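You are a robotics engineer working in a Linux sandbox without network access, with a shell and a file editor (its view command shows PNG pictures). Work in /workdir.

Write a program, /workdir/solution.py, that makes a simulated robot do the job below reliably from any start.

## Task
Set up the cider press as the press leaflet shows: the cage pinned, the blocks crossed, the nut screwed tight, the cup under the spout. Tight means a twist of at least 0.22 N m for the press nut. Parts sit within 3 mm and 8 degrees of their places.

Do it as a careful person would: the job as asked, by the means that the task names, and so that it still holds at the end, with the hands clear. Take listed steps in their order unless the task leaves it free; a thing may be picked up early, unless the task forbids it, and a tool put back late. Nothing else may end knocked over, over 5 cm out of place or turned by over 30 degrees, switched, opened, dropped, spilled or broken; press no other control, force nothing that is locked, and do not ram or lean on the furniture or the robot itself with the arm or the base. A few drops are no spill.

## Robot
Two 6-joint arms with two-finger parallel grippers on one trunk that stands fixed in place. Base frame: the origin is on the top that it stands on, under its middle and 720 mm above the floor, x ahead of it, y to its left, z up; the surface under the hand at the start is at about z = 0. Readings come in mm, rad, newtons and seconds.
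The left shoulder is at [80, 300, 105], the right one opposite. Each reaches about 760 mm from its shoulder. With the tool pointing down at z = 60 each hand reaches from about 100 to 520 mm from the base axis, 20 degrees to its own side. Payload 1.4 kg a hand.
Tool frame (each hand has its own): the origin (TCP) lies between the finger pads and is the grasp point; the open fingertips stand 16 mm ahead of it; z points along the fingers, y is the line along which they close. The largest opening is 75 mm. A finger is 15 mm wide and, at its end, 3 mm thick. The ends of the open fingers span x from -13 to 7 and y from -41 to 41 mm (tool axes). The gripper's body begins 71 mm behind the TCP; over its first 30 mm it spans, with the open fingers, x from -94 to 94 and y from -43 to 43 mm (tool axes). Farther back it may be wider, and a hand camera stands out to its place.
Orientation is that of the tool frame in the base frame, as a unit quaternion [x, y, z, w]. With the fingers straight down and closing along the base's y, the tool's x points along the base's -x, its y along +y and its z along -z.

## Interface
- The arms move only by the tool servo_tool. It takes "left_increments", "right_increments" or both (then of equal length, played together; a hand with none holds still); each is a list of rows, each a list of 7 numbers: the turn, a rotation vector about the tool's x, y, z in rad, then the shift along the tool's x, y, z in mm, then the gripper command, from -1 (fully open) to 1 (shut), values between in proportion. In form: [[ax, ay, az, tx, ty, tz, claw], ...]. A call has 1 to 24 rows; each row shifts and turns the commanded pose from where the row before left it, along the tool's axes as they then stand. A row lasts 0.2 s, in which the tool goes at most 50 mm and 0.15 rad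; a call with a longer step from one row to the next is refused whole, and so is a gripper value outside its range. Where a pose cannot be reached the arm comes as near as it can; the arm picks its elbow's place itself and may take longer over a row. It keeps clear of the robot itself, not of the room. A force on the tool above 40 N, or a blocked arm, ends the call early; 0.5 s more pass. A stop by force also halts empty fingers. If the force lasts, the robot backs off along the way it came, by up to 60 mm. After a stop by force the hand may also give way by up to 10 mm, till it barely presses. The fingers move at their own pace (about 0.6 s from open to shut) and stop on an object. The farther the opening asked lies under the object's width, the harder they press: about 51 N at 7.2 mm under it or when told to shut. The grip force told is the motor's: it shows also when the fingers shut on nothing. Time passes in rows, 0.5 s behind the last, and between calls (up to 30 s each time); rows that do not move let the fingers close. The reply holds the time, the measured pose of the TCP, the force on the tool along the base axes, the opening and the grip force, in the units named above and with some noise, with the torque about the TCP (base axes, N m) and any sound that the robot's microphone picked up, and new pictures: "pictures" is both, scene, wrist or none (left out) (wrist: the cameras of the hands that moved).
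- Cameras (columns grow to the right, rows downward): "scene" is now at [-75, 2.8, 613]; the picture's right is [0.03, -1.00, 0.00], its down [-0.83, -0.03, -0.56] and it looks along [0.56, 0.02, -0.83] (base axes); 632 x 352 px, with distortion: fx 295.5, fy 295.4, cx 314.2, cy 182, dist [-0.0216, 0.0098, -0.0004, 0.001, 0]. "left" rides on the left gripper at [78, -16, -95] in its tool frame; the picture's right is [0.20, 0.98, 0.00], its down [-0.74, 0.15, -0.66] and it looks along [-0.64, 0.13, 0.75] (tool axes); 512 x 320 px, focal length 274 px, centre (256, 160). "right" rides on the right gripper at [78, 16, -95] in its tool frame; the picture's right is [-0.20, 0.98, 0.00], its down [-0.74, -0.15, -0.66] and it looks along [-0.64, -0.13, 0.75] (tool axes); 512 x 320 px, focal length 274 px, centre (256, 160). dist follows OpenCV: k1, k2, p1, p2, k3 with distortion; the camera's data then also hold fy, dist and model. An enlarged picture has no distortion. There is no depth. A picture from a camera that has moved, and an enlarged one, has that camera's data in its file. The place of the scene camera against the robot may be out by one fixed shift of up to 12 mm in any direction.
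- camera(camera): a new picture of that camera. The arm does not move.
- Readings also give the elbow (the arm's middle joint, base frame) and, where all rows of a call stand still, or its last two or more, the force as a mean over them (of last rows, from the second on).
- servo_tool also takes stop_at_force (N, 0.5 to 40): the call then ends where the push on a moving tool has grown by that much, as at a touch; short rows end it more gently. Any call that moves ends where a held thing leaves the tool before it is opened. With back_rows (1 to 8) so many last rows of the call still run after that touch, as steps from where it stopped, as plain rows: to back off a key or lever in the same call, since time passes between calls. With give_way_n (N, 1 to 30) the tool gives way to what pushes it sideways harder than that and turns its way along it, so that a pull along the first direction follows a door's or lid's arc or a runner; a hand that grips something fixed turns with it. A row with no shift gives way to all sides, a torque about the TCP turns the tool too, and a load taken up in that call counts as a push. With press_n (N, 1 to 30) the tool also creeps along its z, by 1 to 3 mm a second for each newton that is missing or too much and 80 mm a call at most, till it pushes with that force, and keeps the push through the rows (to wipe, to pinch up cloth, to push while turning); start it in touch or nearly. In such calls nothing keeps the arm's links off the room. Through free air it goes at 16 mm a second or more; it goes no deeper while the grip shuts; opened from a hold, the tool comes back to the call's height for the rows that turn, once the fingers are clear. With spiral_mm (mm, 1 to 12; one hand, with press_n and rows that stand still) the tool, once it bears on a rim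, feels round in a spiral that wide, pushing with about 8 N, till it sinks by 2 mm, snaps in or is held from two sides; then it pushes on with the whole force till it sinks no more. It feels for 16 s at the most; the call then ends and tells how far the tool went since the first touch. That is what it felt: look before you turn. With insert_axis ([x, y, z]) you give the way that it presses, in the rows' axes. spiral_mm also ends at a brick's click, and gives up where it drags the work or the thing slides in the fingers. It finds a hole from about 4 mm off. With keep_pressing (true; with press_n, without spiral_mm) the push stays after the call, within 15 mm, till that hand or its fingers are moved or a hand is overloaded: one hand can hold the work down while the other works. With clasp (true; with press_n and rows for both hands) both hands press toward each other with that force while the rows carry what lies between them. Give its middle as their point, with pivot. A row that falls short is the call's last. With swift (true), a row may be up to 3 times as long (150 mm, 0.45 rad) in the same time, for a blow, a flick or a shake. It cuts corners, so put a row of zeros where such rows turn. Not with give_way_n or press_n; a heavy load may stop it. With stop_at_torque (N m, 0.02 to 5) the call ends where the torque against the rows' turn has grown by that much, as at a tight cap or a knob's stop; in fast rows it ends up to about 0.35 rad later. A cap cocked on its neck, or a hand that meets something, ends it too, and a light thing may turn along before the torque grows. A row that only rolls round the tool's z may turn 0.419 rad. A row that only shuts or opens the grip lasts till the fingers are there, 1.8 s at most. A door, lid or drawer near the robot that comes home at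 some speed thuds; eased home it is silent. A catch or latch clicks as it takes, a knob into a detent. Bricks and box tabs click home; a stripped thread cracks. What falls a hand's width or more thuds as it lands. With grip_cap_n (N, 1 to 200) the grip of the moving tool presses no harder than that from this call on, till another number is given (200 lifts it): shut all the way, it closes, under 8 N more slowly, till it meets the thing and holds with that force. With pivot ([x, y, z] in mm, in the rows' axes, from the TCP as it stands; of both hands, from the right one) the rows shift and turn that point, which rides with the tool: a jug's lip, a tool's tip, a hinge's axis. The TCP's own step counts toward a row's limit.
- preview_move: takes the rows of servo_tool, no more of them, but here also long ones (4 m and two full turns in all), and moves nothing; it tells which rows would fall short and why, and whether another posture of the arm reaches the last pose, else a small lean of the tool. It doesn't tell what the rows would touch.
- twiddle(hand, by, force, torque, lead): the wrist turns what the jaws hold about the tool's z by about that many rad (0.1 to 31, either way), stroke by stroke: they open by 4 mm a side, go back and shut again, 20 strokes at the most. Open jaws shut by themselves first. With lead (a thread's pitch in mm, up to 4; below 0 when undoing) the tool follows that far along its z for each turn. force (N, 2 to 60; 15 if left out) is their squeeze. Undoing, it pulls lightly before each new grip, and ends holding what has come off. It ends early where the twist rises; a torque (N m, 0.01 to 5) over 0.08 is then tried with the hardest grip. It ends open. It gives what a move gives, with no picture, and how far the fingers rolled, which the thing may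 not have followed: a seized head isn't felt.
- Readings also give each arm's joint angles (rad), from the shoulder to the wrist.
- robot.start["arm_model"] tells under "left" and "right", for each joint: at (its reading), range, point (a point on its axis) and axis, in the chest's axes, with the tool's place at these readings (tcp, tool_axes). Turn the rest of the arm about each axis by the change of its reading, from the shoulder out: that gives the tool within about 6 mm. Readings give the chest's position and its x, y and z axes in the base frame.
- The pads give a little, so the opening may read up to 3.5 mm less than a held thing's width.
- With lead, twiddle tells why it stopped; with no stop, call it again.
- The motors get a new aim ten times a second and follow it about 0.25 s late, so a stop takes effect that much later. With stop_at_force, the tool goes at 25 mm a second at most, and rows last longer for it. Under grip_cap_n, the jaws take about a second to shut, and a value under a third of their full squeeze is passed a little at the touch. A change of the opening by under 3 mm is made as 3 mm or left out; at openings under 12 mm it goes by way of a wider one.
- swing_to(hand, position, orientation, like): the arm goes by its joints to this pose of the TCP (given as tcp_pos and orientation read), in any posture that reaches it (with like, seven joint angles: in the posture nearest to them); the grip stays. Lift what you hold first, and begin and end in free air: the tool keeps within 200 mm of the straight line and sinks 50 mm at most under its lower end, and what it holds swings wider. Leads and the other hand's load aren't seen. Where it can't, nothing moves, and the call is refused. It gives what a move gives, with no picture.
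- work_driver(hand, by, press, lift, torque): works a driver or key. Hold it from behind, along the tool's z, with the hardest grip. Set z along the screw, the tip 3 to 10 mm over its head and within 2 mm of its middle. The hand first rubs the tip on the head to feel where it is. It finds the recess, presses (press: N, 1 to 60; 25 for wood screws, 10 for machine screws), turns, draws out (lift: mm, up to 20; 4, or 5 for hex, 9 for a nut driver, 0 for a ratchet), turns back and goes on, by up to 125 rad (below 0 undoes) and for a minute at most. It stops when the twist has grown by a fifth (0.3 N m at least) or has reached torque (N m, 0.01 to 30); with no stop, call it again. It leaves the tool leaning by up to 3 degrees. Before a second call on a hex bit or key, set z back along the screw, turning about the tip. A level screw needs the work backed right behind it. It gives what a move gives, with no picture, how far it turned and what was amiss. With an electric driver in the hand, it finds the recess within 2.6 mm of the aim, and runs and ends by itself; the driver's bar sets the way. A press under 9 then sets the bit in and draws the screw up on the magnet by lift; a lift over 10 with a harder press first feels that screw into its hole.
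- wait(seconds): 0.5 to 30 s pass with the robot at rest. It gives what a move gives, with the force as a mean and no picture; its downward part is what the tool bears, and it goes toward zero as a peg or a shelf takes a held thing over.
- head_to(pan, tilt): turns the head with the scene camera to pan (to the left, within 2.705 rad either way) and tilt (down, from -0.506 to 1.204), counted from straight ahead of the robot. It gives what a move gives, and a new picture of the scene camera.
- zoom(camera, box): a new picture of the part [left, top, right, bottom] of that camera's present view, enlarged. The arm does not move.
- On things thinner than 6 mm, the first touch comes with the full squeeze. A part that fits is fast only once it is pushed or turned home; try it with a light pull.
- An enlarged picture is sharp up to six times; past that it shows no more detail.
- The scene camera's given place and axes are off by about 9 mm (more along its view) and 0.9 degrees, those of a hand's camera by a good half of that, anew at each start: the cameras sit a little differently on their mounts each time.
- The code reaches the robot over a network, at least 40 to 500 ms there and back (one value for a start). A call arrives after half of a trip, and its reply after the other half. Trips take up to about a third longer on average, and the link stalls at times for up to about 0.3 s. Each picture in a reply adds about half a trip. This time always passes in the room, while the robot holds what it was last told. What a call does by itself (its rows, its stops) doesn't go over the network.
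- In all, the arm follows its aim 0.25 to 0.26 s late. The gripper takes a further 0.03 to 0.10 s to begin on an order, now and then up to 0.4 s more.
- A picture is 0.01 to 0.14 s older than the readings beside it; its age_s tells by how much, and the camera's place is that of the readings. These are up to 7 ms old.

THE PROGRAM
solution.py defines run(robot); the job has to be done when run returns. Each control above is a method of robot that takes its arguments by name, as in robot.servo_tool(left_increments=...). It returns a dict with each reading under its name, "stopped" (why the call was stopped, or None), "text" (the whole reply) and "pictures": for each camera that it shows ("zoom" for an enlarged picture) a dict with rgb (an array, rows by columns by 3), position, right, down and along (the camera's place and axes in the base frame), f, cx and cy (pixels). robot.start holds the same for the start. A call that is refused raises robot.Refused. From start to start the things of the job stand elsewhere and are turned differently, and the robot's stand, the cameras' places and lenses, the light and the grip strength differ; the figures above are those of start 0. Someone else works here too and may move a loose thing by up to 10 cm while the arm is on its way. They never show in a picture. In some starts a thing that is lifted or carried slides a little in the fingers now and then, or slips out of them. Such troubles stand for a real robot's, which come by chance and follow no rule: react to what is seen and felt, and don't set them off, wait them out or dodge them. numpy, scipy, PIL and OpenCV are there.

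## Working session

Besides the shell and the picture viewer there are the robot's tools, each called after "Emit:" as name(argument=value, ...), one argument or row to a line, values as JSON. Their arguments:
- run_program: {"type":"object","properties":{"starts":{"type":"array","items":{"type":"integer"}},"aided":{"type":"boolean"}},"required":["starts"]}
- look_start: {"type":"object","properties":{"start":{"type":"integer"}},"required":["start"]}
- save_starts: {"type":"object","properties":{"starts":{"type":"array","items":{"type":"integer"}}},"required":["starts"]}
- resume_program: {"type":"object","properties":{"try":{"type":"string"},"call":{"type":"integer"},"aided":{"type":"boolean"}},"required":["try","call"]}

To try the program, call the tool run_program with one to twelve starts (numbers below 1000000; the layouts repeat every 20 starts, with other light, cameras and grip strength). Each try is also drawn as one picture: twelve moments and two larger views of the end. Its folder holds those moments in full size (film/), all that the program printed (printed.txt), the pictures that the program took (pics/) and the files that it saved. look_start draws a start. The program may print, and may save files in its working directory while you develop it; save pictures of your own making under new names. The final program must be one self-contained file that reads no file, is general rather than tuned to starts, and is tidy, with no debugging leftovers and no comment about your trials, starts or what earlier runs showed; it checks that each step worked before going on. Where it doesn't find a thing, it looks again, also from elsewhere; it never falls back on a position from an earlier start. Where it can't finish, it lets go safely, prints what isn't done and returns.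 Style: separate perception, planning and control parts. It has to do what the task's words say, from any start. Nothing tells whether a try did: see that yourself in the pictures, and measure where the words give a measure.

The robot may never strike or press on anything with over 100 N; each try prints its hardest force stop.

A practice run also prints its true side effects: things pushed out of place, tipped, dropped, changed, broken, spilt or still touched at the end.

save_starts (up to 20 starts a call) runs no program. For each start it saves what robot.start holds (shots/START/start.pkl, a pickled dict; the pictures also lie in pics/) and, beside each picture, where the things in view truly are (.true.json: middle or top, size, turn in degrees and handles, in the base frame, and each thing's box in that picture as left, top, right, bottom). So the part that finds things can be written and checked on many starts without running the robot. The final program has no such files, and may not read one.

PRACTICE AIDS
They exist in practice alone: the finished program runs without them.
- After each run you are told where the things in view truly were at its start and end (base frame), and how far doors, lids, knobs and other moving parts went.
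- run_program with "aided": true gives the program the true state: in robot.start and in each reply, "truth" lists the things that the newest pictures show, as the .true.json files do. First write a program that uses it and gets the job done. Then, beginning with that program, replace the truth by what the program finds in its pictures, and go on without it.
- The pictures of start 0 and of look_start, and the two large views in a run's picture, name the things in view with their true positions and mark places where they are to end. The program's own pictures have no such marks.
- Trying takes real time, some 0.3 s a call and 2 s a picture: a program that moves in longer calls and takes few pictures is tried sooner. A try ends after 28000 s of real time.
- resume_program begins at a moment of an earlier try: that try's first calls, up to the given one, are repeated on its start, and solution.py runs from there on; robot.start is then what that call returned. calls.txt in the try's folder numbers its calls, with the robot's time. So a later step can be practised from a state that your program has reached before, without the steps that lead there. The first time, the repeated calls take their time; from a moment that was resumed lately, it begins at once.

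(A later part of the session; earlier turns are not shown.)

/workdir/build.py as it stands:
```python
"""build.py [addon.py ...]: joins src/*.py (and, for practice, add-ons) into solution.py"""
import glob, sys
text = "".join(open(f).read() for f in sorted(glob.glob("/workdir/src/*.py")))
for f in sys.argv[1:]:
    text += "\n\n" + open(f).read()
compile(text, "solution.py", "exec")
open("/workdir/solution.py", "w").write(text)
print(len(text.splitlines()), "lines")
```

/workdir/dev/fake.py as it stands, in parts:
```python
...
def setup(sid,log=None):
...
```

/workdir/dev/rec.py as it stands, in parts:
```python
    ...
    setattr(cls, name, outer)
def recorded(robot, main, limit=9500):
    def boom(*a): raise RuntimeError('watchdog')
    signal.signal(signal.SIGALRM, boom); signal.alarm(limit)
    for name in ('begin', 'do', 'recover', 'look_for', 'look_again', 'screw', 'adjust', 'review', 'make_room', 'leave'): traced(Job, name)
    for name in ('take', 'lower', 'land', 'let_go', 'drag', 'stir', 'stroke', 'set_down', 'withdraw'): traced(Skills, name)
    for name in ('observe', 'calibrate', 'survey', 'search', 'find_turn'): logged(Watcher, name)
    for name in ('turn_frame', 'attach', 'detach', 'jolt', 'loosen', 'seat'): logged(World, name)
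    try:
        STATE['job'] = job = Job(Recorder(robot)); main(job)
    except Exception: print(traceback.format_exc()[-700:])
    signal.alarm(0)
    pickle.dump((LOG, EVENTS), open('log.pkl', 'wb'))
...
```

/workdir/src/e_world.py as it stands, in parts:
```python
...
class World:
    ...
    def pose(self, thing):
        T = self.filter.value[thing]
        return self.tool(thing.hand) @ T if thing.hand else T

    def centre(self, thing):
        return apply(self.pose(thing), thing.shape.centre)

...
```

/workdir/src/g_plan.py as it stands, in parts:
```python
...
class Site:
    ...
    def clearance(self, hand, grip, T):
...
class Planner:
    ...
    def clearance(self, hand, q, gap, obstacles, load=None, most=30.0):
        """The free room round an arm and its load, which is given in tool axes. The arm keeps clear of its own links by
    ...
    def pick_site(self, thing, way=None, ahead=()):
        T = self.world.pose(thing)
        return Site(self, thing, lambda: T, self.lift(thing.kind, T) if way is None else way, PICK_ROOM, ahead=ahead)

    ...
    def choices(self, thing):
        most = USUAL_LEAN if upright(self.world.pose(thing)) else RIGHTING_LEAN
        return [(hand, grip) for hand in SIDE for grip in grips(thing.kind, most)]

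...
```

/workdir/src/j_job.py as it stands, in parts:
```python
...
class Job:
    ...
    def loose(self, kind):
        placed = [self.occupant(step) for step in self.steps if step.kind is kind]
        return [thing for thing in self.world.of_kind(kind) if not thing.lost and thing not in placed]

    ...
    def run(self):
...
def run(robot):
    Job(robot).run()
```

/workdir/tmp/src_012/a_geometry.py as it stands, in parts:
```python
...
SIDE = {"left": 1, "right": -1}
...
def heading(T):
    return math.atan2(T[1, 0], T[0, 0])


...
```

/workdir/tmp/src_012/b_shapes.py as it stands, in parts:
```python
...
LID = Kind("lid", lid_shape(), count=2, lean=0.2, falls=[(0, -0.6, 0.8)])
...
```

```bash
cd /workdir; diff tmp/src_012/g_plan.py src/g_plan.py; cat dev/common.py
```

```text
9a10
> USUAL_LEAN, RIGHTING_LEAN, ANY_LEAN = 48, 66, 114  # of a grip, in degrees; the last two serve for what has fallen over
70,72c71,73
< def grips(kind, steep=False):
<     """The grips on a kind of thing. The steep ones serve to stand up what has fallen over."""
<     found, most = [], 66 if steep else 48
---
> def grips(kind, most):
>     """The grips on a kind of thing that lean by at most so many degrees."""
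>     found = []
77a79,80
>     if kind in HALVES and most == ANY_LEAN:
>         found += [Grip(pose([0, 0, 85], ry(np.pi)) @ grip.tool, grip.width, grip.cost + 0.3) for grip in found]
99c102
<     tool, away = T @ grip.tool, 1.2 * UP + T[:3, 2]
---
>     tool, away = T @ grip.tool, 1.2 * UP - np.sign(grip.tool[2, 2]) * T[:3, 2]
290,291c293,295
<     def spots(self, thing):
<         """Free and level places where a thing may be put down: a few for each heading. A pin needs a holder."""
---
>     def spots(self, thing, lying=False):
>         """Free and level places where a thing may be put down, upright or as it lies: a few for each heading.
>         An upright pin needs a holder."""
294c298
<         if thing.kind is PIN:
---
>         if thing.kind is PIN and not lying:
299c303,305
<         foot = shape.skin[shape.skin[:, 2] < 5][::3]
---
>         stance = pose(R=world.pose(thing)[:3, :3] if lying else None)
>         stance = shifted(stance, -apply(stance, shape.centre) * [1, 1, 0] - apply(stance, shape.hull)[:, 2].min() * UP)
>         foot = shape.skin[apply(stance, shape.skin)[:, 2] < 5][::3]
301c307
<         for turn in turns(12)[:12 // (thing.kind.folds or 12)]:
---
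>         for turn in turns(12)[:12 if lying else 12 // (thing.kind.folds or 12)]:
306c312
<                         T = shifted(turn, point - apply(turn, shape.centre * [1, 1, 0]))
---
>                         T = shifted(turn @ stance, point)
314c320,321
<         return [(hand, grip) for hand in SIDE for grip in grips(thing.kind, not upright(self.world.pose(thing)))]
---
>         most = USUAL_LEAN if upright(self.world.pose(thing)) else RIGHTING_LEAN
>         return [(hand, grip) for hand in SIDE for grip in grips(thing.kind, most)]
336a344,354
>     def turning_round(self, pick, place):
>         """For a fallen thing that no transfer suits: how to lay it down elsewhere so that one does; None if there is no way."""
>         thing, found = pick.thing, []
>         firsts = [found[1:] for hand in SIDE
>                   for found in cheapest([pick], [(hand, grip) for grip in grips(thing.kind, ANY_LEAN)], count=20)]
>         for site in (self.spot_site(thing, spot) for spot in self.spots(thing, lying=True)) if firsts else ():
>             for cost, hand, grip in cheapest([site, pick], firsts):
>                 found += [(cost + later[0], hand, grip, site) for later in cheapest([site], self.choices(thing))]
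>         return next((Transfer(cost + 2 * self.REGRIP_COST, hand, grip, pick, site.goal())
>                      for cost, hand, grip, site in sorted(found, key=lambda f: f[0])[:20] if self.transfer(site, place)), None)
> 
341a360,365
>     def slid(self, thing, shift):
>         """A thing's pose when it lies level after a shift along the table."""
>         T = self.world.pose(thing)
>         ground = np.median(self.world.ground(apply(T, thing.shape.skin) + shift))
>         return pose([*(self.world.centre(thing) + shift)[:2], ground], rz(heading(T)))
> 
352,353c376
<                 end = self.spot_site(thing, pose([*(centre + shift)[:2], grounds[1].mean()], rz(heading(T))))
<                 if cheapest([end], self.choices(thing), 2.5):
---
>                 if cheapest([self.spot_site(thing, self.slid(thing, shift))], self.choices(thing), 2.5):
484,487c507,511
<     half_way, pin_way = [(0, 12, 78), (0, 12, 25), (0, 12, 4), (0, 0, 2.5)], [(0, 0, 64), (0, 0, 43), (0, 0, 20)]
<     lid_way, block_way = [(0, 17, 61), (0, 0.3, 34), (0, 0.8, 16), (0, 0.7, 5)], [(0, 14, 45), (0, 0, 27), (0, 0, 4)]
<     return [Step("the low-eyed cage half", LOW_HALF, (0, 0, FLOOR), 0, half_way),
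<             Step("the high-eyed cage half", HIGH_HALF, (0, 0, FLOOR), np.pi, half_way),
---
>     """The halves are aimed a little beyond their places, as they settle toward the arm when it lets go."""
>     half_way, pin_way = [(0, 12, 78), (0, 12, 25), (0, 12, 4)], [(0, 0, 64), (0, 0, 43), (0, 0, 20)]
>     lid_way, block_way = np.array([(0, 17, 61), (0, 0.2, 34), (0, 0.5, 16), (0, 0.5, 5)]), [(0, 14, 45), (0, 0, 27), (0, 0, 4)]
>     return [Step("the low-eyed cage half", LOW_HALF, (0, 0, FLOOR), 0, half_way + [(0.6, 0, 2.5)]),
>             Step("the high-eyed cage half", HIGH_HALF, (0, 0, FLOOR), np.pi, half_way + [(-0.6, 0, 2.5)]),
491c515
<             Step("the near lid", LID, (0, 0, LID_FOOT), np.pi / 2, lid_way),
---
>             Step("the near lid", LID, (0, 0, LID_FOOT), np.pi / 2, lid_way + (0, 0.6, 0)),
import sys, pickle, time, json, glob, os
_src = os.path.join(os.path.dirname(os.path.abspath(__file__)), '..', 'src')
def load_src(upto='z', g=None):
    for f in sorted(glob.glob(_src + '/*.py')):
        if os.path.basename(f)[0] <= upto: exec(compile(open(f).read(), f, 'exec'), g)
def tour(run):
    import cv2
    log = pickle.load(open(f'/workdir/runs/{run}/log.pkl', 'rb')); out = {}; last = None; prev = None
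    for e in log:
        if 'right_tcp_pos' in e and 'left_tcp_pos' in e: prev = last; last = e
        if 'pic' in e:
            d = dict(e['pic']); d['rgb'] = cv2.imread(f"/workdir/runs/{run}/im_{e['name']}.png")[:, :, ::-1].copy()
            d['cam'] = e['cam']; d['r'] = last; d['prev'] = prev; out[e['name']] = d
    return out
```

```bash
cd /workdir/dev; export OMP_NUM_THREADS=1 OPENBLAS_NUM_THREADS=1; cat > /tmp/t15.py <<'E'
import sys; sys.path.insert(0,'/workdir/dev')
exec(open('/workdir/dev/fake.py').read().split("if __name__")[0])
MOST_TROUBLES=1
log=[]; R,J=setup(15,log); J.run(); W=J.world; P=J.planner
print(log)
for t in W.things: print(t.kind.name, W.centre(t), round(np.degrees(heading(W.pose(t)))))
step=J.steps[5]
for lid in J.loose(LID):
    pick=P.pick_site(lid); place=J.site(step,lid)
    for nm,site in (('pick',pick),('place',place)):
        for hand in SIDE:
            gs=[g for h,g in P.choices(lid) if h==hand]
            reach=[(g,c,i) for g in gs for c,i in site.reach(hand,g)]
            cl=sorted([(round(site.clearance(hand,g,site.poses[i]),1),round(c,1)) for g,c,i in reach],reverse=True)
            print(nm,hand,len(reach),cl[:8])
E
python3 /tmp/t15.py
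```

```text
Trouble: no lid is found within reach.
Not done: the near lid, the left lower block, the right lower block, the far upper block, the near upper block, the thrust plate, the washer, the press nut, the cup.
['vl', 'vl', 'vr', 'vr', 'bloc:r3.4 via', 'high:l2.5 via', 'lid:r2.6']
low-eyed half [ 292.6  -120.27   93.25] 0
high-eyed half [ 293.02 -189.71   93.25] 180
pin [ 379.67 -154.99  119.34] 15
pin [ 206.08 -154.98  119.34] 30
lid [ 324.61 -155.    123.25] -90
block [350.    -0.    11.29] -30
block [ 170. -455.   21.] 28
block [ 333. -340.   21.] -88
block [ 385. -338.   21.] -88
plate [ 543. -165.    6.] -77
washer [203. 332.  15.] 59
cup [458. 116.  19.] -126
nut [ 462.   -471.     22.75] -88
cage board [317.   278.    21.75] -7
block board [ 346.  -425.     8.5] 0
press [ 279.  -155.   104.5] 0
leaflet [ 595.8 -440.   132.5] 0
```

View /workdir/shots/15/pics/000_scene.png

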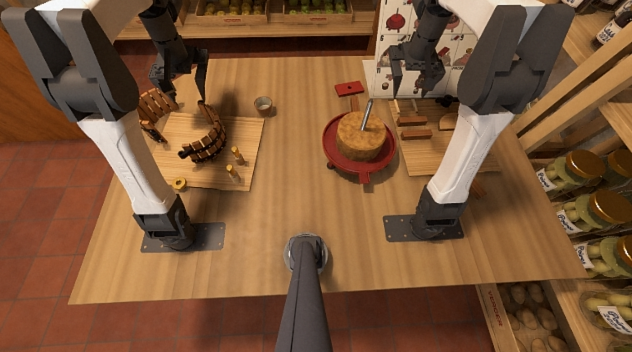

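```bash
cd /workdir; sed -i 's/limit=9500/limit=10500/' dev/rec.py; python3 build.py dev/rec.py; rm -rf tmp/src_013; cp -r src tmp/src_013; df -h /workdir | tail -1
```

```text
2948 lines
/dev/vda        252G  1.8G   80G   3% /
```

Emit:
run_program(
  starts=[44,51,55,56,57,59],
  aided=true,
)

```text
start 44: the program ran to its end; ended at 1027 s after 807 calls; force stops 0; side effects: none; picture: runs/013_start44/film.png
truly, at the start (base frame, mm): low-eyed cage half middle [288.0, 425.0, 53.0], turned -81.0 degrees; high-eyed cage half middle [360.0, 254.0, 53.0], turned -92.0 degrees; locking pin middle [242.0, 162.0, 45.0], turned -92.0 degrees; half-moon lid middle [230.0, -507.0, 26.0], turned 117.0 degrees; locking pin middle [297.0, 160.0, 45.0], turned -92.0 degrees; half-moon lid middle [375.0, -476.0, 26.0], turned -90.0 degrees; pressing block middle [203.0, -379.0, 21.0], turned -79.0 degrees; pressing block middle [277.0, -335.0, 21.0], turned -90.0 degrees; pressing block middle [329.0, -335.0, 21.0], turned -90.0 degrees; pressing block middle [381.0, -336.0, 21.0], turned -90.0 degrees; thrust plate middle [450.0, -336.0, 23.0], turned 0.0 degrees; thrust washer middle [517.0, 144.0, 5.0], turned 104.0 degrees; tasting cup middle [494.0, -8.0, 19.0], turned 1.0 degrees; press nut middle [454.0, -471.0, 23.0], turned -90.0 degrees; cage board middle [341.0, 268.0, 22.0], turned -92.0 degrees; block board middle [339.0, -420.0, 9.0], turned -90.0 degrees
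truly, at the end (base frame, mm): low-eyed cage half middle [293.0, -122.0, 93.0], turned -91.0 degrees; high-eyed cage half middle [292.0, -188.0, 93.0], turned -91.0 degrees; locking pin middle [379.0, -156.0, 120.0], turned -151.0 degrees; half-moon lid middle [260.0, -155.0, 124.0], turned 90.0 degrees; locking pin middle [206.0, -154.0, 120.0], turned -136.0 degrees; half-moon lid middle [324.0, -155.0, 123.0], turned -90.0 degrees; pressing block middle [291.0, -123.0, 131.0], turned 0.0 degrees; pressing block middle [323.0, -155.0, 153.0], turned -91.0 degrees; pressing block middle [290.0, -187.0, 131.0], turned 0.0 degrees; pressing block middle [261.0, -154.0, 153.0], turned 90.0 degrees; thrust plate middle [293.0, -156.0, 170.0], turned 89.0 degrees; thrust washer middle [293.0, -156.0, 181.0], turned 45.0 degrees; tasting cup middle [153.0, -155.0, 19.0], turned 17.0 degrees; press nut middle [292.0, -155.0, 199.0], turned -10.0 degrees; cider press middle [280.0, -155.0, 104.0], turned -90.0 degrees; cage board middle [341.0, 268.0, 22.0], turned -92.0 degrees
Trouble: the nut is not where it was.
The press is set up.

start 51: the program ran to its end; ended at 801 s after 662 calls; force stops 0; side effects: none; picture: runs/013_start51/film.png
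truly, at the start (base frame, mm): low-eyed cage half middle [310.0, 478.0, 49.0], turned -23.0 degrees; high-eyed cage half middle [365.0, 307.0, 53.0], turned -90.0 degrees; locking pin middle [250.0, 210.0, 45.0], turned -90.0 degrees; half-moon lid middle [185.0, -443.0, 21.0], turned 100.0 degrees; locking pin middle [305.0, 210.0, 45.0], turned -90.0 degrees; half-moon lid middle [346.0, -414.0, 26.0], turned 30.0 degrees; pressing block middle [191.0, -282.0, 11.0], turned 91.0 degrees; pressing block middle [293.0, -271.0, 21.0], turned -90.0 degrees; pressing block middle [345.0, -271.0, 21.0], turned -90.0 degrees; pressing block middle [397.0, -271.0, 21.0], turned -90.0 degrees; thrust plate middle [526.0, -91.0, 6.0], turned -48.0 degrees; thrust washer middle [176.0, 125.0, 5.0], turned 83.0 degrees; tasting cup middle [467.0, 66.0, 19.0], turned 41.0 degrees; press nut middle [471.0, -406.0, 23.0], turned -90.0 degrees; cage board middle [345.0, 320.0, 22.0], turned -90.0 degrees; block board middle [356.0, -356.0, 9.0], turned -90.0 degrees
truly, at the end (base frame, mm): low-eyed cage half middle [293.0, -71.0, 93.0], turned -90.0 degrees; high-eyed cage half middle [293.0, -138.0, 93.0], turned -90.0 degrees; locking pin middle [379.0, -105.0, 120.0], turned -150.0 degrees; half-moon lid middle [260.0, -105.0, 123.0], turned 90.0 degrees; locking pin middle [207.0, -103.0, 120.0], turned -148.0 degrees; half-moon lid middle [325.0, -106.0, 123.0], turned -90.0 degrees; pressing block middle [260.0, -105.0, 153.0], turned 90.0 degrees; pressing block middle [324.0, -104.0, 153.0], turned -90.0 degrees; pressing block middle [291.0, -138.0, 131.0], turned 179.0 degrees; pressing block middle [291.0, -73.0, 131.0], turned 180.0 degrees; thrust plate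 middle [292.0, -105.0, 170.0], turned -89.0 degrees; thrust washer middle [293.0, -104.0, 181.0], turned 25.0 degrees; tasting cup middle [153.0, -105.0, 19.0], turned 41.0 degrees; press nut middle [292.0, -105.0, 199.0], turned 13.0 degrees; cider press middle [280.0, -105.0, 104.0], turned -90.0 degrees; cage board middle [345.0, 320.0, 22.0], turned -90.0 degrees
Trouble: the high-eyed half is not where it was.
The press is set up.

start 55: the program ran to its end; ended at 1341 s after 989 calls; force stops 0; side effects: none; picture: runs/013_start55/film.png
truly, at the start (base frame, mm): low-eyed cage half middle [410.0, 426.0, 48.0], turned -90.0 degrees; high-eyed cage half middle [335.0, 262.0, 53.0], turned -97.0 degrees; locking pin middle [209.0, 181.0, 45.0], turned -97.0 degrees; locking pin middle [264.0, 174.0, 45.0], turned -97.0 degrees; half-moon lid middle [384.0, -480.0, 26.0], turned -88.0 degrees; pressing block middle [451.0, -172.0, 11.0], turned -3.0 degrees; pressing block middle [170.0, -455.0, 16.0], turned 28.0 degrees; pressing block middle [333.0, -340.0, 21.0], turned -88.0 degrees; pressing block middle [385.0, -338.0, 21.0], turned -88.0 degrees; thrust plate middle [543.0, -165.0, 6.0], turned -167.0 degrees; thrust washer middle [203.0, 332.0, 15.0], turned 59.0 degrees; tasting cup middle [458.0, 116.0, 19.0], turned -126.0 degrees; press nut middle [462.0, -471.0, 23.0], turned -88.0 degrees; cage board middle [317.0, 278.0, 22.0], turned -97.0 degrees; block board middle [346.0, -425.0, 9.0], turned -88.0 degrees; cider press middle [280.0, -155.0, 104.0], turned -90.0 degrees
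truly, at the end (base frame, mm): low-eyed cage half middle [293.0, -121.0, 93.0], turned -90.0 degrees; high-eyed cage half middle [292.0, -188.0, 93.0], turned -90.0 degrees; locking pin middle [378.0, -155.0, 120.0], turned -154.0 degrees; half-moon lid middle [324.0, -155.0, 123.0], turned -90.0 degrees; locking pin middle [206.0, -154.0, 120.0], turned -127.0 degrees; half-moon lid middle [262.0, -155.0, 123.0], turned 90.0 degrees; pressing block middle [291.0, -124.0, 131.0], turned 1.0 degrees; pressing block middle [323.0, -155.0, 153.0], turned -90.0 degrees; pressing block middle [260.0, -155.0, 153.0], turned 91.0 degrees; pressing block middle [292.0, -188.0, 131.0], turned -1.0 degrees; thrust plate middle [293.0, -155.0, 170.0], turned -90.0 degrees; thrust washer middle [293.0, -155.0, 181.0], turned -72.0 degrees; tasting cup middle [153.0, -155.0, 19.0], turned -152.0 degrees; press nut middle [292.0, -155.0, 199.0], turned -11.0 degrees; cider press middle [280.0, -155.0, 104.0], turned -90.0 degrees; cage board middle [317.0, 278.0, 22.0], turned -97.0 degrees
Trouble: the arm was stopped on its way.
Trouble: the lid does not go into its place.
Trouble: the lid cannot be put down as it is held.
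Trouble: the lid is not where it was.
The press is set up.

start 56: the program ran to its end; ended at 701 s after 559 calls; force stops 0; side effects: none; picture: runs/013_start56/film.png
truly, at the start (base frame, mm): low-eyed cage half middle [290.0, 464.0, 53.0], turned 85.0 degrees; high-eyed cage half middle [346.0, 319.0, 53.0], turned -89.0 degrees; locking pin middle [233.0, 221.0, 45.0], turned -89.0 degrees; half-moon lid middle [274.0, -428.0, 26.0], turned -97.0 degrees; locking pin middle [287.0, 222.0, 45.0], turned -89.0 degrees; half-moon lid middle [368.0, -440.0, 26.0], turned -97.0 degrees; pressing block middle [257.0, -259.0, 21.0], turned -139.0 degrees; pressing block middle [170.0, -382.0, 11.0], turned 86.0 degrees; pressing block middle [338.0, -294.0, 21.0], turned -97.0 degrees; pressing block middle [390.0, -300.0, 21.0], turned -97.0 degrees; thrust plate middle [456.0, -242.0, 16.0], turned -12.0 degrees; thrust washer middle [137.0, 121.0, 5.0], turned -97.0 degrees; tasting cup middle [530.0, 232.0, 19.0], turned 64.0 degrees; press nut middle [447.0, -443.0, 23.0], turned -97.0 degrees; cage board middle [325.0, 332.0, 22.0], turned -89.0 degrees; block board middle [339.0, -380.0, 9.0], turned -97.0 degrees
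truly, at the end (base frame, mm): low-eyed cage half middle [292.0, -71.0, 93.0], turned -90.0 degrees; high-eyed cage half middle [292.0, -138.0, 93.0], turned -90.0 degrees; locking pin middle [378.0, -105.0, 120.0], turned -150.0 degrees; half-moon lid middle [260.0, -105.0, 124.0], turned 90.0 degrees; locking pin middle [204.0, -104.0, 120.0], turned -150.0 degrees; half-moon lid middle [323.0, -105.0, 124.0], turned -90.0 degrees; pressing block middle [324.0, -105.0, 153.0], turned 89.0 degrees; pressing block middle [170.0, -382.0, 11.0], turned 86.0 degrees; pressing block middle [291.0, -138.0, 131.0], turned -1.0 degrees; pressing block middle [292.0, -73.0, 131.0], turned 179.0 degrees; thrust plate middle [456.0, -242.0, 16.0], turned -12.0 degrees; thrust washer middle [137.0, 121.0, 5.0], turned -97.0 degrees; tasting cup middle [530.0, 232.0, 19.0], turned 64.0 degrees; press nut middle [447.0, -443.0, 23.0], turned -97.0 degrees; cider press middle [280.0, -105.0, 104.0], turned -90.0 degrees; press leaflet middle [595.0, -390.0, 133.0], turned -90.0 degrees
Trouble: the block is not where it was.
Trouble: no block is found within reach.
Trouble: no block is found within reach.
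Trouble: no block is found within reach.
Trouble: no block is found within reach.
Trouble: no block is found within reach.
Trouble: no block is found within reach.
Trouble: no block is found within reach.
Not done: the near upper block, the thrust plate, the washer, the press nut, the cup.

start 57: the program ran to its end; ended at 1079 s after 820 calls; force stops 0; side effects: none; picture: runs/013_start57/film.png
truly, at the start (base frame, mm): low-eyed cage half middle [403.0, 463.0, 49.0], turned -136.0 degrees; high-eyed cage half middle [373.0, 270.0, 53.0], turned -92.0 degrees; locking pin middle [255.0, 177.0, 45.0], turned -92.0 degrees; half-moon lid middle [173.0, -485.0, 22.0], turned 179.0 degrees; locking pin middle [310.0, 175.0, 45.0], turned -92.0 degrees; half-moon lid middle [334.0, -484.0, 26.0], turned 83.0 degrees; pressing block middle [223.0, -336.0, 21.0], turned -88.0 degrees; pressing block middle [275.0, -335.0, 21.0], turned -88.0 degrees; pressing block middle [327.0, -333.0, 21.0], turned -88.0 degrees; pressing block middle [379.0, -332.0, 21.0], turned -88.0 degrees; thrust plate middle [448.0, -329.0, 23.0], turned 2.0 degrees; thrust washer middle [441.0, 18.0, 5.0], turned 58.0 degrees; tasting cup middle [162.0, 129.0, 19.0], turned 85.0 degrees; press nut middle [457.0, -464.0, 23.0], turned -88.0 degrees; cage board middle [354.0, 284.0, 22.0], turned -92.0 degrees; block board middle [341.0, -418.0, 9.0], turned -88.0 degrees
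truly, at the end (base frame, mm): low-eyed cage half middle [293.0, -122.0, 93.0], turned -90.0 degrees; high-eyed cage half middle [293.0, -189.0, 93.0], turned -90.0 degrees; locking pin middle [379.0, -155.0, 120.0], turned -120.0 degrees; half-moon lid middle [260.0, -156.0, 124.0], turned 90.0 degrees; locking pin middle [207.0, -156.0, 120.0], turned -135.0 degrees; half-moon lid middle [326.0, -155.0, 123.0], turned -90.0 degrees; pressing block middle [324.0, -155.0, 153.0], turned -89.0 degrees; pressing block middle [259.0, -157.0, 153.0], turned 91.0 degrees; pressing block middle [292.0, -187.0, 131.0], turned -180.0 degrees; pressing block middle [290.0, -122.0, 131.0], turned 1.0 degrees; thrust plate middle [293.0, -156.0, 170.0], turned 91.0 degrees; thrust washer middle [292.0, -156.0, 181.0], turned 59.0 degrees; tasting cup middle [151.0, -155.0, 19.0], turned -108.0 degrees; press nut middle [292.0, -155.0, 199.0], turned -11.0 degrees; cider press middle [280.0, -155.0, 104.0], turned -90.0 degrees; cage board middle [354.0, 284.0, 22.0], turned -92.0 degrees
Trouble: the high-eyed half slipped out of the fingers.
Trouble: the block is not where it was.
The press is set up.

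start 59: the program ran to its end; ended at 1192 s after 794 calls; force stops 0; side effects: none; picture: runs/013_start59/film.png
truly, at the start (base frame, mm): low-eyed cage half middle [441.0, 432.0, 49.0], turned -5.0 degrees; high-eyed cage half middle [336.0, 256.0, 53.0], turned -92.0 degrees; locking pin middle [217.0, 163.0, 45.0], turned -92.0 degrees; half-moon lid middle [262.0, -489.0, 26.0], turned -99.0 degrees; locking pin middle [272.0, 161.0, 45.0], turned -92.0 degrees; half-moon lid middle [356.0, -504.0, 26.0], turned -99.0 degrees; pressing block middle [168.0, -435.0, 17.0], turned 102.0 degrees; pressing block middle [220.0, -335.0, 21.0], turned -165.0 degrees; pressing block middle [332.0, -357.0, 21.0], turned -99.0 degrees; pressing block middle [383.0, -365.0, 21.0], turned -99.0 degrees; thrust plate middle [538.0, -144.0, 6.0], turned -73.0 degrees; thrust washer middle [287.0, 393.0, 15.0], turned 79.0 degrees; tasting cup middle [512.0, 199.0, 19.0], turned -163.0 degrees; press nut middle [434.0, -511.0, 23.0], turned -99.0 degrees; cage board middle [317.0, 270.0, 22.0], turned -92.0 degrees; cider press middle [280.0, -155.0, 104.0], turned -90.0 degrees
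truly, at the end (base frame, mm): low-eyed cage half middle [292.0, -121.0, 93.0], turned -91.0 degrees; high-eyed cage half middle [292.0, -188.0, 93.0], turned -90.0 degrees; locking pin middle [378.0, -155.0, 120.0], turned -156.0 degrees; half-moon lid middle [259.0, -155.0, 123.0], turned 90.0 degrees; locking pin middle [206.0, -153.0, 120.0], turned -124.0 degrees; half-moon lid middle [324.0, -154.0, 123.0], turned -90.0 degrees; pressing block middle [261.0, -155.0, 153.0], turned -88.0 degrees; pressing block middle [324.0, -154.0, 153.0], turned 90.0 degrees; pressing block middle [291.0, -187.0, 131.0], turned 0.0 degrees; pressing block middle [292.0, -123.0, 131.0], turned 0.0 degrees; thrust plate middle [293.0, -154.0, 170.0], turned -89.0 degrees; thrust washer middle [291.0, -154.0, 181.0], turned -13.0 degrees; tasting cup middle [151.0, -154.0, 19.0], turned -163.0 degrees; press nut middle [292.0, -155.0, 199.0], turned -8.0 degrees; cider press middle [280.0, -155.0, 104.0], turned -90.0 degrees; cage board middle [317.0, 270.0, 22.0], turned -92.0 degrees
Trouble: the lid is not where it was.
The press is set up.
```

```bash
cd /workdir/dev; export OMP_NUM_THREADS=1 OPENBLAS_NUM_THREADS=1; cat show.py; python3 show.py 013_start56 | tail -50
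```

```text
"""show.py RUN [from to]: lists the calls and events of a recorded try"""
import sys; sys.path.insert(0,'/workdir/dev')
from common import *
load_src('z', globals())
from dims import KINDS as TK
np.set_printoptions(precision=1, suppress=True, linewidth=170)
TRUE={'low-eyed cage half':LOW_HALF,'high-eyed cage half':HIGH_HALF,'locking pin':PIN,'half-moon lid':LID,'pressing block':BLOCK,'thrust plate':PLATE,'thrust washer':WASHER,'tasting cup':CUP,'press nut':NUT,'cider press':PRESS}
CENTRE={k.name:np.array(TK[n][1],float) for n,k in TRUE.items() if n in TK}
CENTRE.update({'press':np.array([-12.0,0,104.5]),'nut':np.array([0,0,13.]),'cup':np.array([0,0,19.]),'pin':np.array([0,0,35.]),'washer':np.array([0,0,5.]),'plate':np.array([0,0,6.]),'block':np.array([0,0,11.])})
BY={k.name:k for k in KINDS}; NAME={k.name:n for n,k in TRUE.items()}
def true_of(truth,kind,c):
    ts=[t for t in truth if t['name']==NAME.get(kind)]
    return min(ts,key=lambda t:norm(np.array(t['centre'])-c),default=None)
def load(run): return pickle.load(open(f'/workdir/runs/{run}/log.pkl','rb'))
def v(x,d=0): return '('+' '.join('%.*f'%(d,a) for a in x)+')'
def line(i,c):
    name,kw,r=c; s='%3d'%i+(' '+name[:6] if name!='servo_tool' else '')
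    for h in SIDE:
        if h+'_increments' in kw and 'refused' not in r:
            R=np.array(kw[h+'_increments']); s+=' t%.0f %s n%d d%.1f %s F%s g%.1f'%(r['clock'],h[0],len(R),norm(R[:,3:6].sum(0)),v(r[h+'_tcp_pos'],1),v(r[h+'_ft_force']),r[h+'_finger_gap'])
            if os.environ.get('TQ'): s+=' M%s a%.3f'%(v(r[h+'_wrist_torque'],2),heading(read_pose(r,h)))
    s+=''.join(' %s=%s'%(k[:9],x) for k,x in kw.items() if 'incr' not in k and k not in('box','camera'))
    if r.get('stopped'): s+=' STOP '+r['stopped'][:90]
    if 'refused' in r: s+=' REFUSED '+r['refused']
    if r.get('text'): s+=' '.join(l for l in r['text'].split('\n') if 'sound' in l or 'heard' in l)[:100]
    return s
def seen(e,r):
    out=[]
    if e['op']=='observe' and len(e['args'])>1 and len(e['args'][1])<8:
        for f in e['args'][1]:
            if f['thing'] is None: continue
            n,T,h,lost=e['after'][f['thing']][:4]; c=apply(T,CENTRE[n]); tr=true_of(r.get('truth',[]),n,c)
            out.append('%s%s%s%s %s'%(n[:4],'*'*bool(h),'' if f in e['result'] else '?','L'*bool(lost),v(c-tr['centre'],1)+(' t%.0f/%d'%(np.degrees(tilt(T)),tr['tilt']) if tr['tilt'] or tilt(T)>0.03 else '') if tr else '@'+v(c)))
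    return ' '.join(out)
if __name__=='__main__':
    LOG,EV=load(sys.argv[1]); a,b=(int(x) for x in sys.argv[2:4]) if len(sys.argv)>3 else (0,-1)
    for i,c in enumerate(LOG):
        es=[e for e in EV if e['call']==i]
        if a<=i<=b: print(line(i,c),' '.join(seen(e,c[2]) for e in es if e['tag']=='op'))
        for e in es:
            if (e['tag'][0]=='!' and not any(o['tag'][0]=='!' for o in es[:es.index(e)]) or e['tag'][0]=='>' and (b>0 or e['tag'] not in('>let_go','>withdraw','>land','>review'))) and (b<0 or a<=i<=b):
                print(('\n' if e['tag']=='>do' and b<0 else ' ')+'%d%s'%(i,e['tag']),e.get('label','').replace('the ','') if e['tag']!='>lower' else '',end='' if b<0 else '\n')
    print()
 0>begin  23>make_room 
23>do low-eyed cage half 23>take low-eyed half left 1.5 32>lower 
67>do high-eyed cage half 67>take high-eyed half left 2.4 75>lower 
117>do far locking pin 117>take pin right 0.4 128>lower 
151>do locking pin by spout 151>take pin left 0.2 159>lower 
182>do far lid 182>take lid right 2.1 193>lower 
224>do near lid 224>take lid right 2.2 via 234>lower  251>take lid left 0.6 263>lower 
292>do left lower block 292>take block right 1.8 302>lower 
330>do right lower block 330>take block right 2.2 335!take block is not where it was 335>recover 
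345>do right lower block 345>take block right 3.6 via 356>lower  369>take block right 1.5 377>lower 
400>do far upper block 400>take block right 4.6 via 410>lower  422>take block right 1.1 430>lower 
454>do near upper block 454>look_again block 454>look_for block 461!do no block is found within reach 461>recover 
469>do near upper block 469>look_again block 469>look_for block 476!do no block is found within reach 476>recover 
484>do near upper block 484>look_again block 484>look_for block 491!do no block is found within reach 491>recover 
499>do near upper block 499>look_again block 499>look_for block 506!do no block is found within reach 506>recover 
514>do near upper block 514>look_again block 514>look_for block 521!do no block is found within reach 521>recover 
529>do near upper block 529>look_again block 529>look_for block 536!do no block is found within reach 536>recover 
544>do near upper block 544>look_again block 544>look_for block 551!do no block is found within reach 551>recover  559>leave 
```

View /workdir/runs/013_start56/film.png

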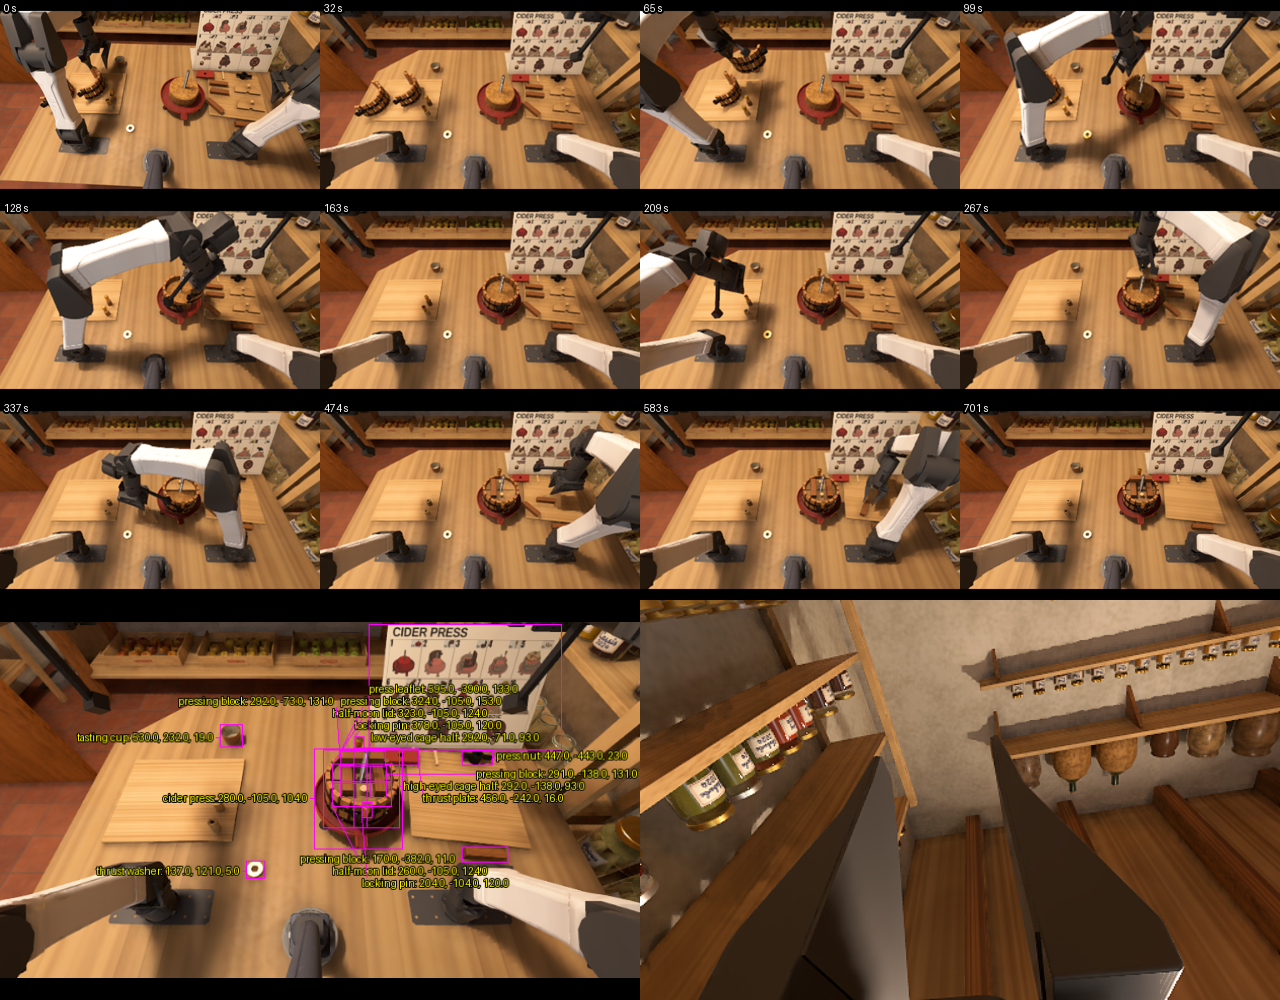

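```bash
cd /workdir/dev; export OMP_NUM_THREADS=1 OPENBLAS_NUM_THREADS=1; cat state.py; cat placed.py; python3 placed.py 013_start44 013_start51 013_start55 013_start56 013_start57 013_start59
```

```text
"""state(run, call): the job's estimate at a logged moment, on the kinematic stand-in"""
import sys; sys.path.insert(0,'/workdir/dev')
exec(open('/workdir/dev/fake.py').read().split("if __name__")[0])
def state(run,call):
    LOG,EV=pickle.load(open(f'/workdir/runs/{run}/log.pkl','rb')); sid=int(run.split('start')[1])%20
    R,J=setup(sid); W=J.world; W.things=[]
    ops=[e for e in EV if e['tag']=='op' and e['call']<=call]; e=ops[-1]
    for n,T,h,lost,fitted,tn,fallen in e['after']:
        t=W.add(BY[n],T); t.lost,t.fitted,t.turns=lost,fitted,tn
    for h in SIDE:
        if 'joints' in e: W.filter.value[h,'joints']=e['joints'][h]; continue
        A,b=[],[]
        for o in ops[-120:]:
            r=next(c[2] for c in LOG[o['call']::-1] if h+'_tcp_pos' in c[2]); q=inverse(h,read_pose(r,h)); q2=inverse(h,o['tools'][h])
            if q is not None and q2 is not None: A.append(error_basis(q)); b.append(q2-q)
        A=np.vstack(A); b=np.hstack(b); W.filter.value[h,'joints']=np.linalg.solve(A.T@A+0.3*np.eye(15),A.T@b)
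    for h in SIDE: R.T[h]=forward(h,PARK); W.arm_at(h,R.T[h],PARK)
    W.filter.cov*=1e-4
    return R,J,LOG,EV
"""placed.py RUNS..: for each step the estimate and the truth against the nominal place, after letting go and at the end; later true moves"""
from show import *
steps=leaflet_steps(); rows={}
for run in sys.argv[1:]:
    LOG,EV=load(run); press=None; seen={}; hist=[]
    for i,(n,kw,r) in enumerate(LOG):
        for t in r.get('truth',[]):
            if t['name']=='cider press': press=pose(np.array(t['centre'])*[1,1,0],rz(np.radians(t['yaw']+90)))@pose([12,0,0])
        for k,s in enumerate(steps):
            c=apply(s.place,CENTRE[s.kind.name]); t=press is not None and true_of(r.get('truth',[]),s.kind.name,apply(press,c))
            if t and norm(apply(inv(press),t['centre'])-c)<12: seen[k]=apply(inv(press),t['centre'])-c
        hist.append(dict(seen))
    ops=[e for e in EV if e['tag']=='op']; done={}
    def est(k,call):
        e=[e for e in ops if e['call']<=call][-1]; P=[x[1] for x in e['after'] if x[0]=='press'][0]; s=steps[k]; c=apply(s.place,CENTRE[s.kind.name])
        return min((apply(inv(P)@x[1],CENTRE[x[0]])-c for x in e['after'] if x[0]==s.kind.name),key=norm)
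    for e in EV:
        if e['tag']=='<do':
            for k,s in enumerate(steps):
                if s.name==e['label'] and k not in done and e['call']<len(hist) and k in hist[e['call']]: done[k]=e['call']
    for k,c in done.items():
        moves=[i for i in range(c+1,len(hist)) if k in hist[i] and norm((hist[i][k]-hist[i-1][k])[:2])>0.5 and norm((hist[i][k]-hist[c][k])[:2])>1.5][:2]
        rows.setdefault(k,[]).append((run[-3:].lstrip('rt'),est(k,c),hist[c][k],est(k,len(LOG)),hist[-1][k],moves))
for k in sorted(rows):
    R=rows[k]; D=np.array([r[1]-r[2] for r in R]); E=np.array([r[3]-r[4] for r in R])
    print('%-26s'%steps[k].name[4:],'true mean',v(np.mean([r[2] for r in R],0),1),'est-true',v(D.mean(0),1),'sd',v(D.std(0),1),'end',v(E.mean(0),1),v(E.std(0),1))
    print('     ',' '.join('%s:%s>%s%s'%(r[0],v(r[2][:2],0),v(r[4][:2],0),r[5] or '') for r in R))
low-eyed cage half         true mean (0.3 0.3 0.0) est-true (0.0 -0.3 -0.6) sd (0.3 0.3 0.2) end (-0.2 -0.5 -0.5) (0.3 0.3 0.1)
      44:(0 0)>(1 0) 51:(1 -1)>(1 1)[113, 153] 55:(1 1)>(1 1) 56:(0 1)>(0 1) 57:(0 0)>(1 0) 59:(0 1)>(0 1)
high-eyed cage half        true mean (0.5 -0.3 0.0) est-true (-0.1 0.8 -0.2) sd (0.2 0.2 0.1) end (0.0 0.5 -0.5) (0.2 0.3 0.1)
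      44:(0 -1)>(0 0) 51:(1 0)>(1 0) 55:(1 0)>(0 0) 56:(0 0)>(0 0) 57:(1 -1)>(1 -1) 59:(0 0)>(0 0)
far locking pin            true mean (-0.1 -0.2 0.6) est-true (0.9 0.0 -0.6) sd (0.2 0.4 0.4) end (1.4 -0.2 -1.4) (0.9 0.4 0.7)
      44:(0 -1)>(0 -1) 51:(0 0)>(0 0) 55:(0 0)>(-1 0) 56:(-1 0)>(-1 0) 57:(0 0)>(0 0) 59:(-1 0)>(-1 0)
locking pin by the spout   true mean (0.8 1.0 0.6) est-true (-0.4 -0.0 -0.2) sd (0.4 0.2 0.2) end (-0.5 -0.1 -0.0) (0.2 0.3 0.3)
      44:(1 1)>(1 1) 51:(2 2)>(2 2) 55:(1 1)>(1 1) 56:(-1 1)>(-1 1) 57:(2 -1)>(2 -1) 59:(1 2)>(1 2)
far lid                    true mean (0.5 -0.2 0.1) est-true (-0.0 0.1 0.6) sd (0.3 0.3 0.3) end (-0.3 -0.0 1.4) (0.4 0.4 0.4)
      44:(0 -0)>(0 -0) 51:(1 -1)>(1 -1) 55:(0 -0)>(0 -0) 56:(-1 -0)>(-1 -0) 57:(1 -1)>(2 -0) 59:(0 1)>(0 1)
near lid                   true mean (-0.3 -0.3 0.1) est-true (-0.6 0.3 0.6) sd (0.3 0.3 0.1) end (-0.4 -0.3 0.8) (0.4 0.4 0.5)
      44:(-0 -1)>(-0 -0) 51:(-1 -0)>(-0 -0) 55:(2 -0)>(2 -0) 56:(-0 -0)>(-0 -0) 57:(-0 -1)>(-0 -1) 59:(-1 -0)>(-1 -0)
left lower block           true mean (-1.0 0.0 0.4) est-true (0.6 0.3 0.2) sd (0.5 0.3 0.4) end (-0.2 0.2 -0.1) (0.8 0.3 0.1)
      44:(-2 0)>(-1 0) 51:(-1 0)>(-1 0) 55:(-2 -1)>(-1 -1) 56:(0 0)>(0 0) 57:(-1 1)>(-2 1) 59:(0 0)>(0 0)
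right lower block          true mean (-1.2 -0.3 0.4) est-true (0.4 0.0 0.1) sd (0.4 0.4 0.4) end (0.3 -0.3 -0.3) (0.3 0.4 0.1)
      44:(-2 0)>(-2 0) 51:(-1 -1)>(-1 -1) 55:(-2 0)>(0 -1)[563] 56:(-1 -1)>(-1 -1) 57:(0 0)>(0 0) 59:(-1 0)>(-1 0)
far upper block            true mean (-0.2 0.0 0.4) est-true (0.1 0.2 -0.2) sd (0.4 0.3 0.1) end (0.2 -0.2 -0.6) (0.4 0.3 0.3)
      44:(-1 0)>(-1 0) 51:(0 0)>(0 1) 55:(-1 0)>(-1 0) 56:(0 0)>(0 0) 57:(0 0)>(0 0) 59:(1 0)>(0 1)
near upper block           true mean (0.4 -0.2 0.4) est-true (-0.1 0.3 0.2) sd (0.2 0.3 0.1) end (0.2 0.1 -0.3) (0.3 0.5 0.1)
      44:(1 0)>(1 1) 51:(1 0)>(0 0) 55:(0 0)>(0 0) 57:(-1 -1)>(-1 -2) 59:(1 0)>(1 0)
thrust plate               true mean (1.0 -0.4 0.4) est-true (-1.1 0.6 1.2) sd (0.2 0.2 0.1) end (-0.2 0.1 0.4) (0.3 0.3 0.1)
      44:(1 -1)>(1 -1) 51:(1 0)>(0 0) 55:(1 0)>(1 0) 57:(1 -1)>(1 -1) 59:(1 0)>(1 1)
washer                     true mean (0.6 0.0 0.4) est-true (-0.8 0.2 0.6) sd (0.3 0.3 0.4) end (-0.3 0.3 0.1) (0.7 0.2 0.1)
      44:(0 -1)>(1 -1) 51:(1 0)>(1 1) 55:(1 1)>(1 0) 57:(1 0)>(0 -1) 59:(0 0)>(-1 1)
press nut                  true mean (0.0 0.0 -0.7) est-true (-0.5 0.0 0.7) sd (0.1 0.1 0.1) end (-0.2 0.1 0.5) (0.1 0.1 0.1)
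      44:(0 0)>(0 0) 51:(0 0)>(0 0) 55:(0 0)>(0 0) 57:(0 0)>(0 0) 59:(0 0)>(0 0)
cup                        true mean (1.3 0.2 0.0) est-true (-1.2 -0.2 0.7) sd (0.7 0.3 0.2) end (-0.6 0.0 0.0) (0.2 0.4 0.0)
      44:(2 0)>(2 0) 51:(2 0)>(2 0) 55:(2 0)>(2 0) 57:(-0 0)>(-0 0) 59:(2 1)>(-0 1)[782, 786]
```

```bash
cd /workdir; cat src/a_geometry.py
```

```text
"""Sets up the cider press as its leaflet shows.

The file has these parts: geometry, shapes, perception, planning, control and the job itself.
Lengths are in mm and angles in rad. A pose is a 4 x 4 matrix; a twist is (shift, turn).
"""
import functools
import itertools
import math

import cv2
import numpy as np
from scipy.spatial import ConvexHull
from scipy.spatial.transform import Rotation

# ======================================================================================
# Geometry and arm kinematics
# ======================================================================================

SIDE = {"left": 1, "right": -1}
JOINT_LOW = np.array([-2.583, -1.535, 0.035, -1.535, 0.035, -2.059])
JOINT_HIGH = np.array([3.019, 2.059, 3.054, 1.535, 3.106, 2.059])
UPPER_ARM, FOREARM, FOREARM_BEND, WRIST = 264.0, 252.24, 0.2402, 74.0
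TCP_FROM_WRIST, CAMERA_AT = np.array([44.0, 0.0, 166.2]), np.array([77.8, -16.1, -95.0])
STIFFNESS = np.array([80, 80, 80, 15, 15, 15]) * 1000.0  # N mm a rad
UP = np.array([0.0, 0.0, 1.0])


def rot(vector):
    return cv2.Rodrigues(np.array(vector, float))[0]


def rotvec(R):
    return Rotation.from_matrix(R).as_rotvec()


def rx(a):
    c, s = math.cos(a), math.sin(a)
    return np.array([[1, 0, 0], [0, c, -s], [0, s, c]])


def ry(a):
    c, s = math.cos(a), math.sin(a)
    return np.array([[c, 0, s], [0, 1, 0], [-s, 0, c]])


def rz(a):
    c, s = math.cos(a), math.sin(a)
    return np.array([[c, -s, 0], [s, c, 0], [0, 0, 1]])


def pose(p=(0, 0, 0), R=None):
    T = np.eye(4)
    T[:3, 3] = p
    if R is not None:
        T[:3, :3] = R
    return T


def inv(T):
    return pose(-T[:3, :3].T @ T[:3, 3], T[:3, :3].T)


def apply(T, points):
    return np.asarray(points, float) @ T[:3, :3].T + T[:3, 3]


def unit(v):
    v = np.asarray(v, float)
    return v / (np.linalg.norm(v, axis=-1, keepdims=True) + 1e-12)


def norm(v):
    return float(np.linalg.norm(v))


def skew(v):
    return np.array([[0, -v[2], v[1]], [v[2], 0, -v[0]], [-v[1], v[0], 0]])


def wrap(a):
    return (a + np.pi) % (2 * np.pi) - np.pi


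def moved(T, twist):
    """The pose after a twist in its own axes."""
    return T @ pose(twist[:3], rot(twist[3:]))


def twist_between(A, B):
    D = inv(A) @ B
    return np.concatenate([D[:3, 3], rotvec(D[:3, :3])])


def shifted(T, shift):
    """The pose after a shift along the base axes."""
    return pose(T[:3, 3] + shift, T[:3, :3])


def adjoint(T):
    """Takes a twist in the axes of T to one about the origin of T's parent frame."""
    A = np.zeros((6, 6))
    A[:3, :3] = A[3:, 3:] = T[:3, :3]
    A[:3, 3:] = skew(T[:3, 3]) @ T[:3, :3]
    return A


def heading(T):
    return math.atan2(T[1, 0], T[0, 0])


def tilt(T):
    return math.acos(np.clip(T[2, 2], -1, 1))


def facing_down(direction):
    """The least turn that makes a direction point down."""
    axis = np.cross(unit(direction), -UP)
    return rot(math.acos(-unit(direction)[2]) * (unit(axis) if norm(axis) > 1e-6 else np.array([1.0, 0, 0])))


def tool_pose(p, yaw=0.0, lean=0.0):
    """Fingers down, leaning by `lean` toward the heading `yaw`; the camera is on the near side."""
    return pose(p, rz(yaw) @ ry(np.pi - lean))


def link_frames(hand, q):
    """The frames of the six joints and of the tool."""
    s = SIDE[hand]
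    frames = [pose([60, 300 * s, 105], rz(-s * q[0]))]
    for p, R in (([20, 0, 0], ry(q[1])), ([0, 0, UPPER_ARM], ry(q[2])), ([-60, 0, 245], ry(q[3])),
                 ([0, 0, WRIST], rx(-s * (q[4] - np.pi / 2))), ([0, 0, 0], rz(-s * q[5])), (TCP_FROM_WRIST, None)):
        frames.append(frames[-1] @ pose(p, R))
    return frames


def joint_twists(hand, frames):
    """6 x 6: the twist about the base origin that each joint gives per rad."""
    s = SIDE[hand]
    axes = np.array([F[:3, k] * sign for F, k, sign in zip(frames, (2, 1, 1, 1, 0, 2), (-s, 1, 1, 1, -s, -s))])
    return np.vstack([np.cross([F[:3, 3] for F in frames[:6]], axes).T, axes.T])


def forward(hand, q):
    return link_frames(hand, q)[-1]


def inverse(hand, T):
    """The joint angles (elbow up) for a tool pose, or None beyond the arm's length."""
    s = SIDE[hand]
    wrist = T[:3, 3] - T[:3, :3] @ TCP_FROM_WRIST - [60, 300 * s, 105]
    swing = math.atan2(wrist[1], wrist[0])
    R = rz(-swing) @ T[:3, :3]
    pitch = math.atan2(R[0, 2], R[2, 2])
    pitch += 2 * np.pi * (pitch < -1)
    out = math.hypot(wrist[0], wrist[1]) - 20 - WRIST * math.sin(pitch)
    high = wrist[2] - WRIST * math.cos(pitch)
    cosine = (out ** 2 + high ** 2 - UPPER_ARM ** 2 - FOREARM ** 2) / (2 * UPPER_ARM * FOREARM)
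    if abs(cosine) > 1:
        return None
    bend = math.acos(cosine)
    shoulder = math.atan2(out, high) - math.atan2(FOREARM * math.sin(bend), UPPER_ARM + FOREARM * cosine)
    elbow = bend + FOREARM_BEND
    return np.array([-s * swing, shoulder, elbow, pitch - shoulder - elbow,
                     np.pi / 2 + s * math.asin(max(-1, min(1, R[1, 2]))), -s * math.atan2(R[1, 0], R[1, 1])])


def braced(hand, T, weight, at):
    """The command that keeps the soft arm at a pose under a weight, which hangs at a point in tool axes."""
    q = inverse(hand, T) if weight else None
    if q is None:
        return T
    torques = weight * np.hstack([UP, np.cross(apply(T, at), UP)]) @ joint_twists(hand, link_frames(hand, q))
    return forward(hand, q + torques / STIFFNESS)


def joint_room(q):
    """How far a posture is from the joints' ends and from the stretched arm."""
    if q is None:
        return -1.0
    return min((q - JOINT_LOW).min(), (JOINT_HIGH - q).min(), 0.84 - 0.87 * math.cos(q[2] - FOREARM_BEND))
```

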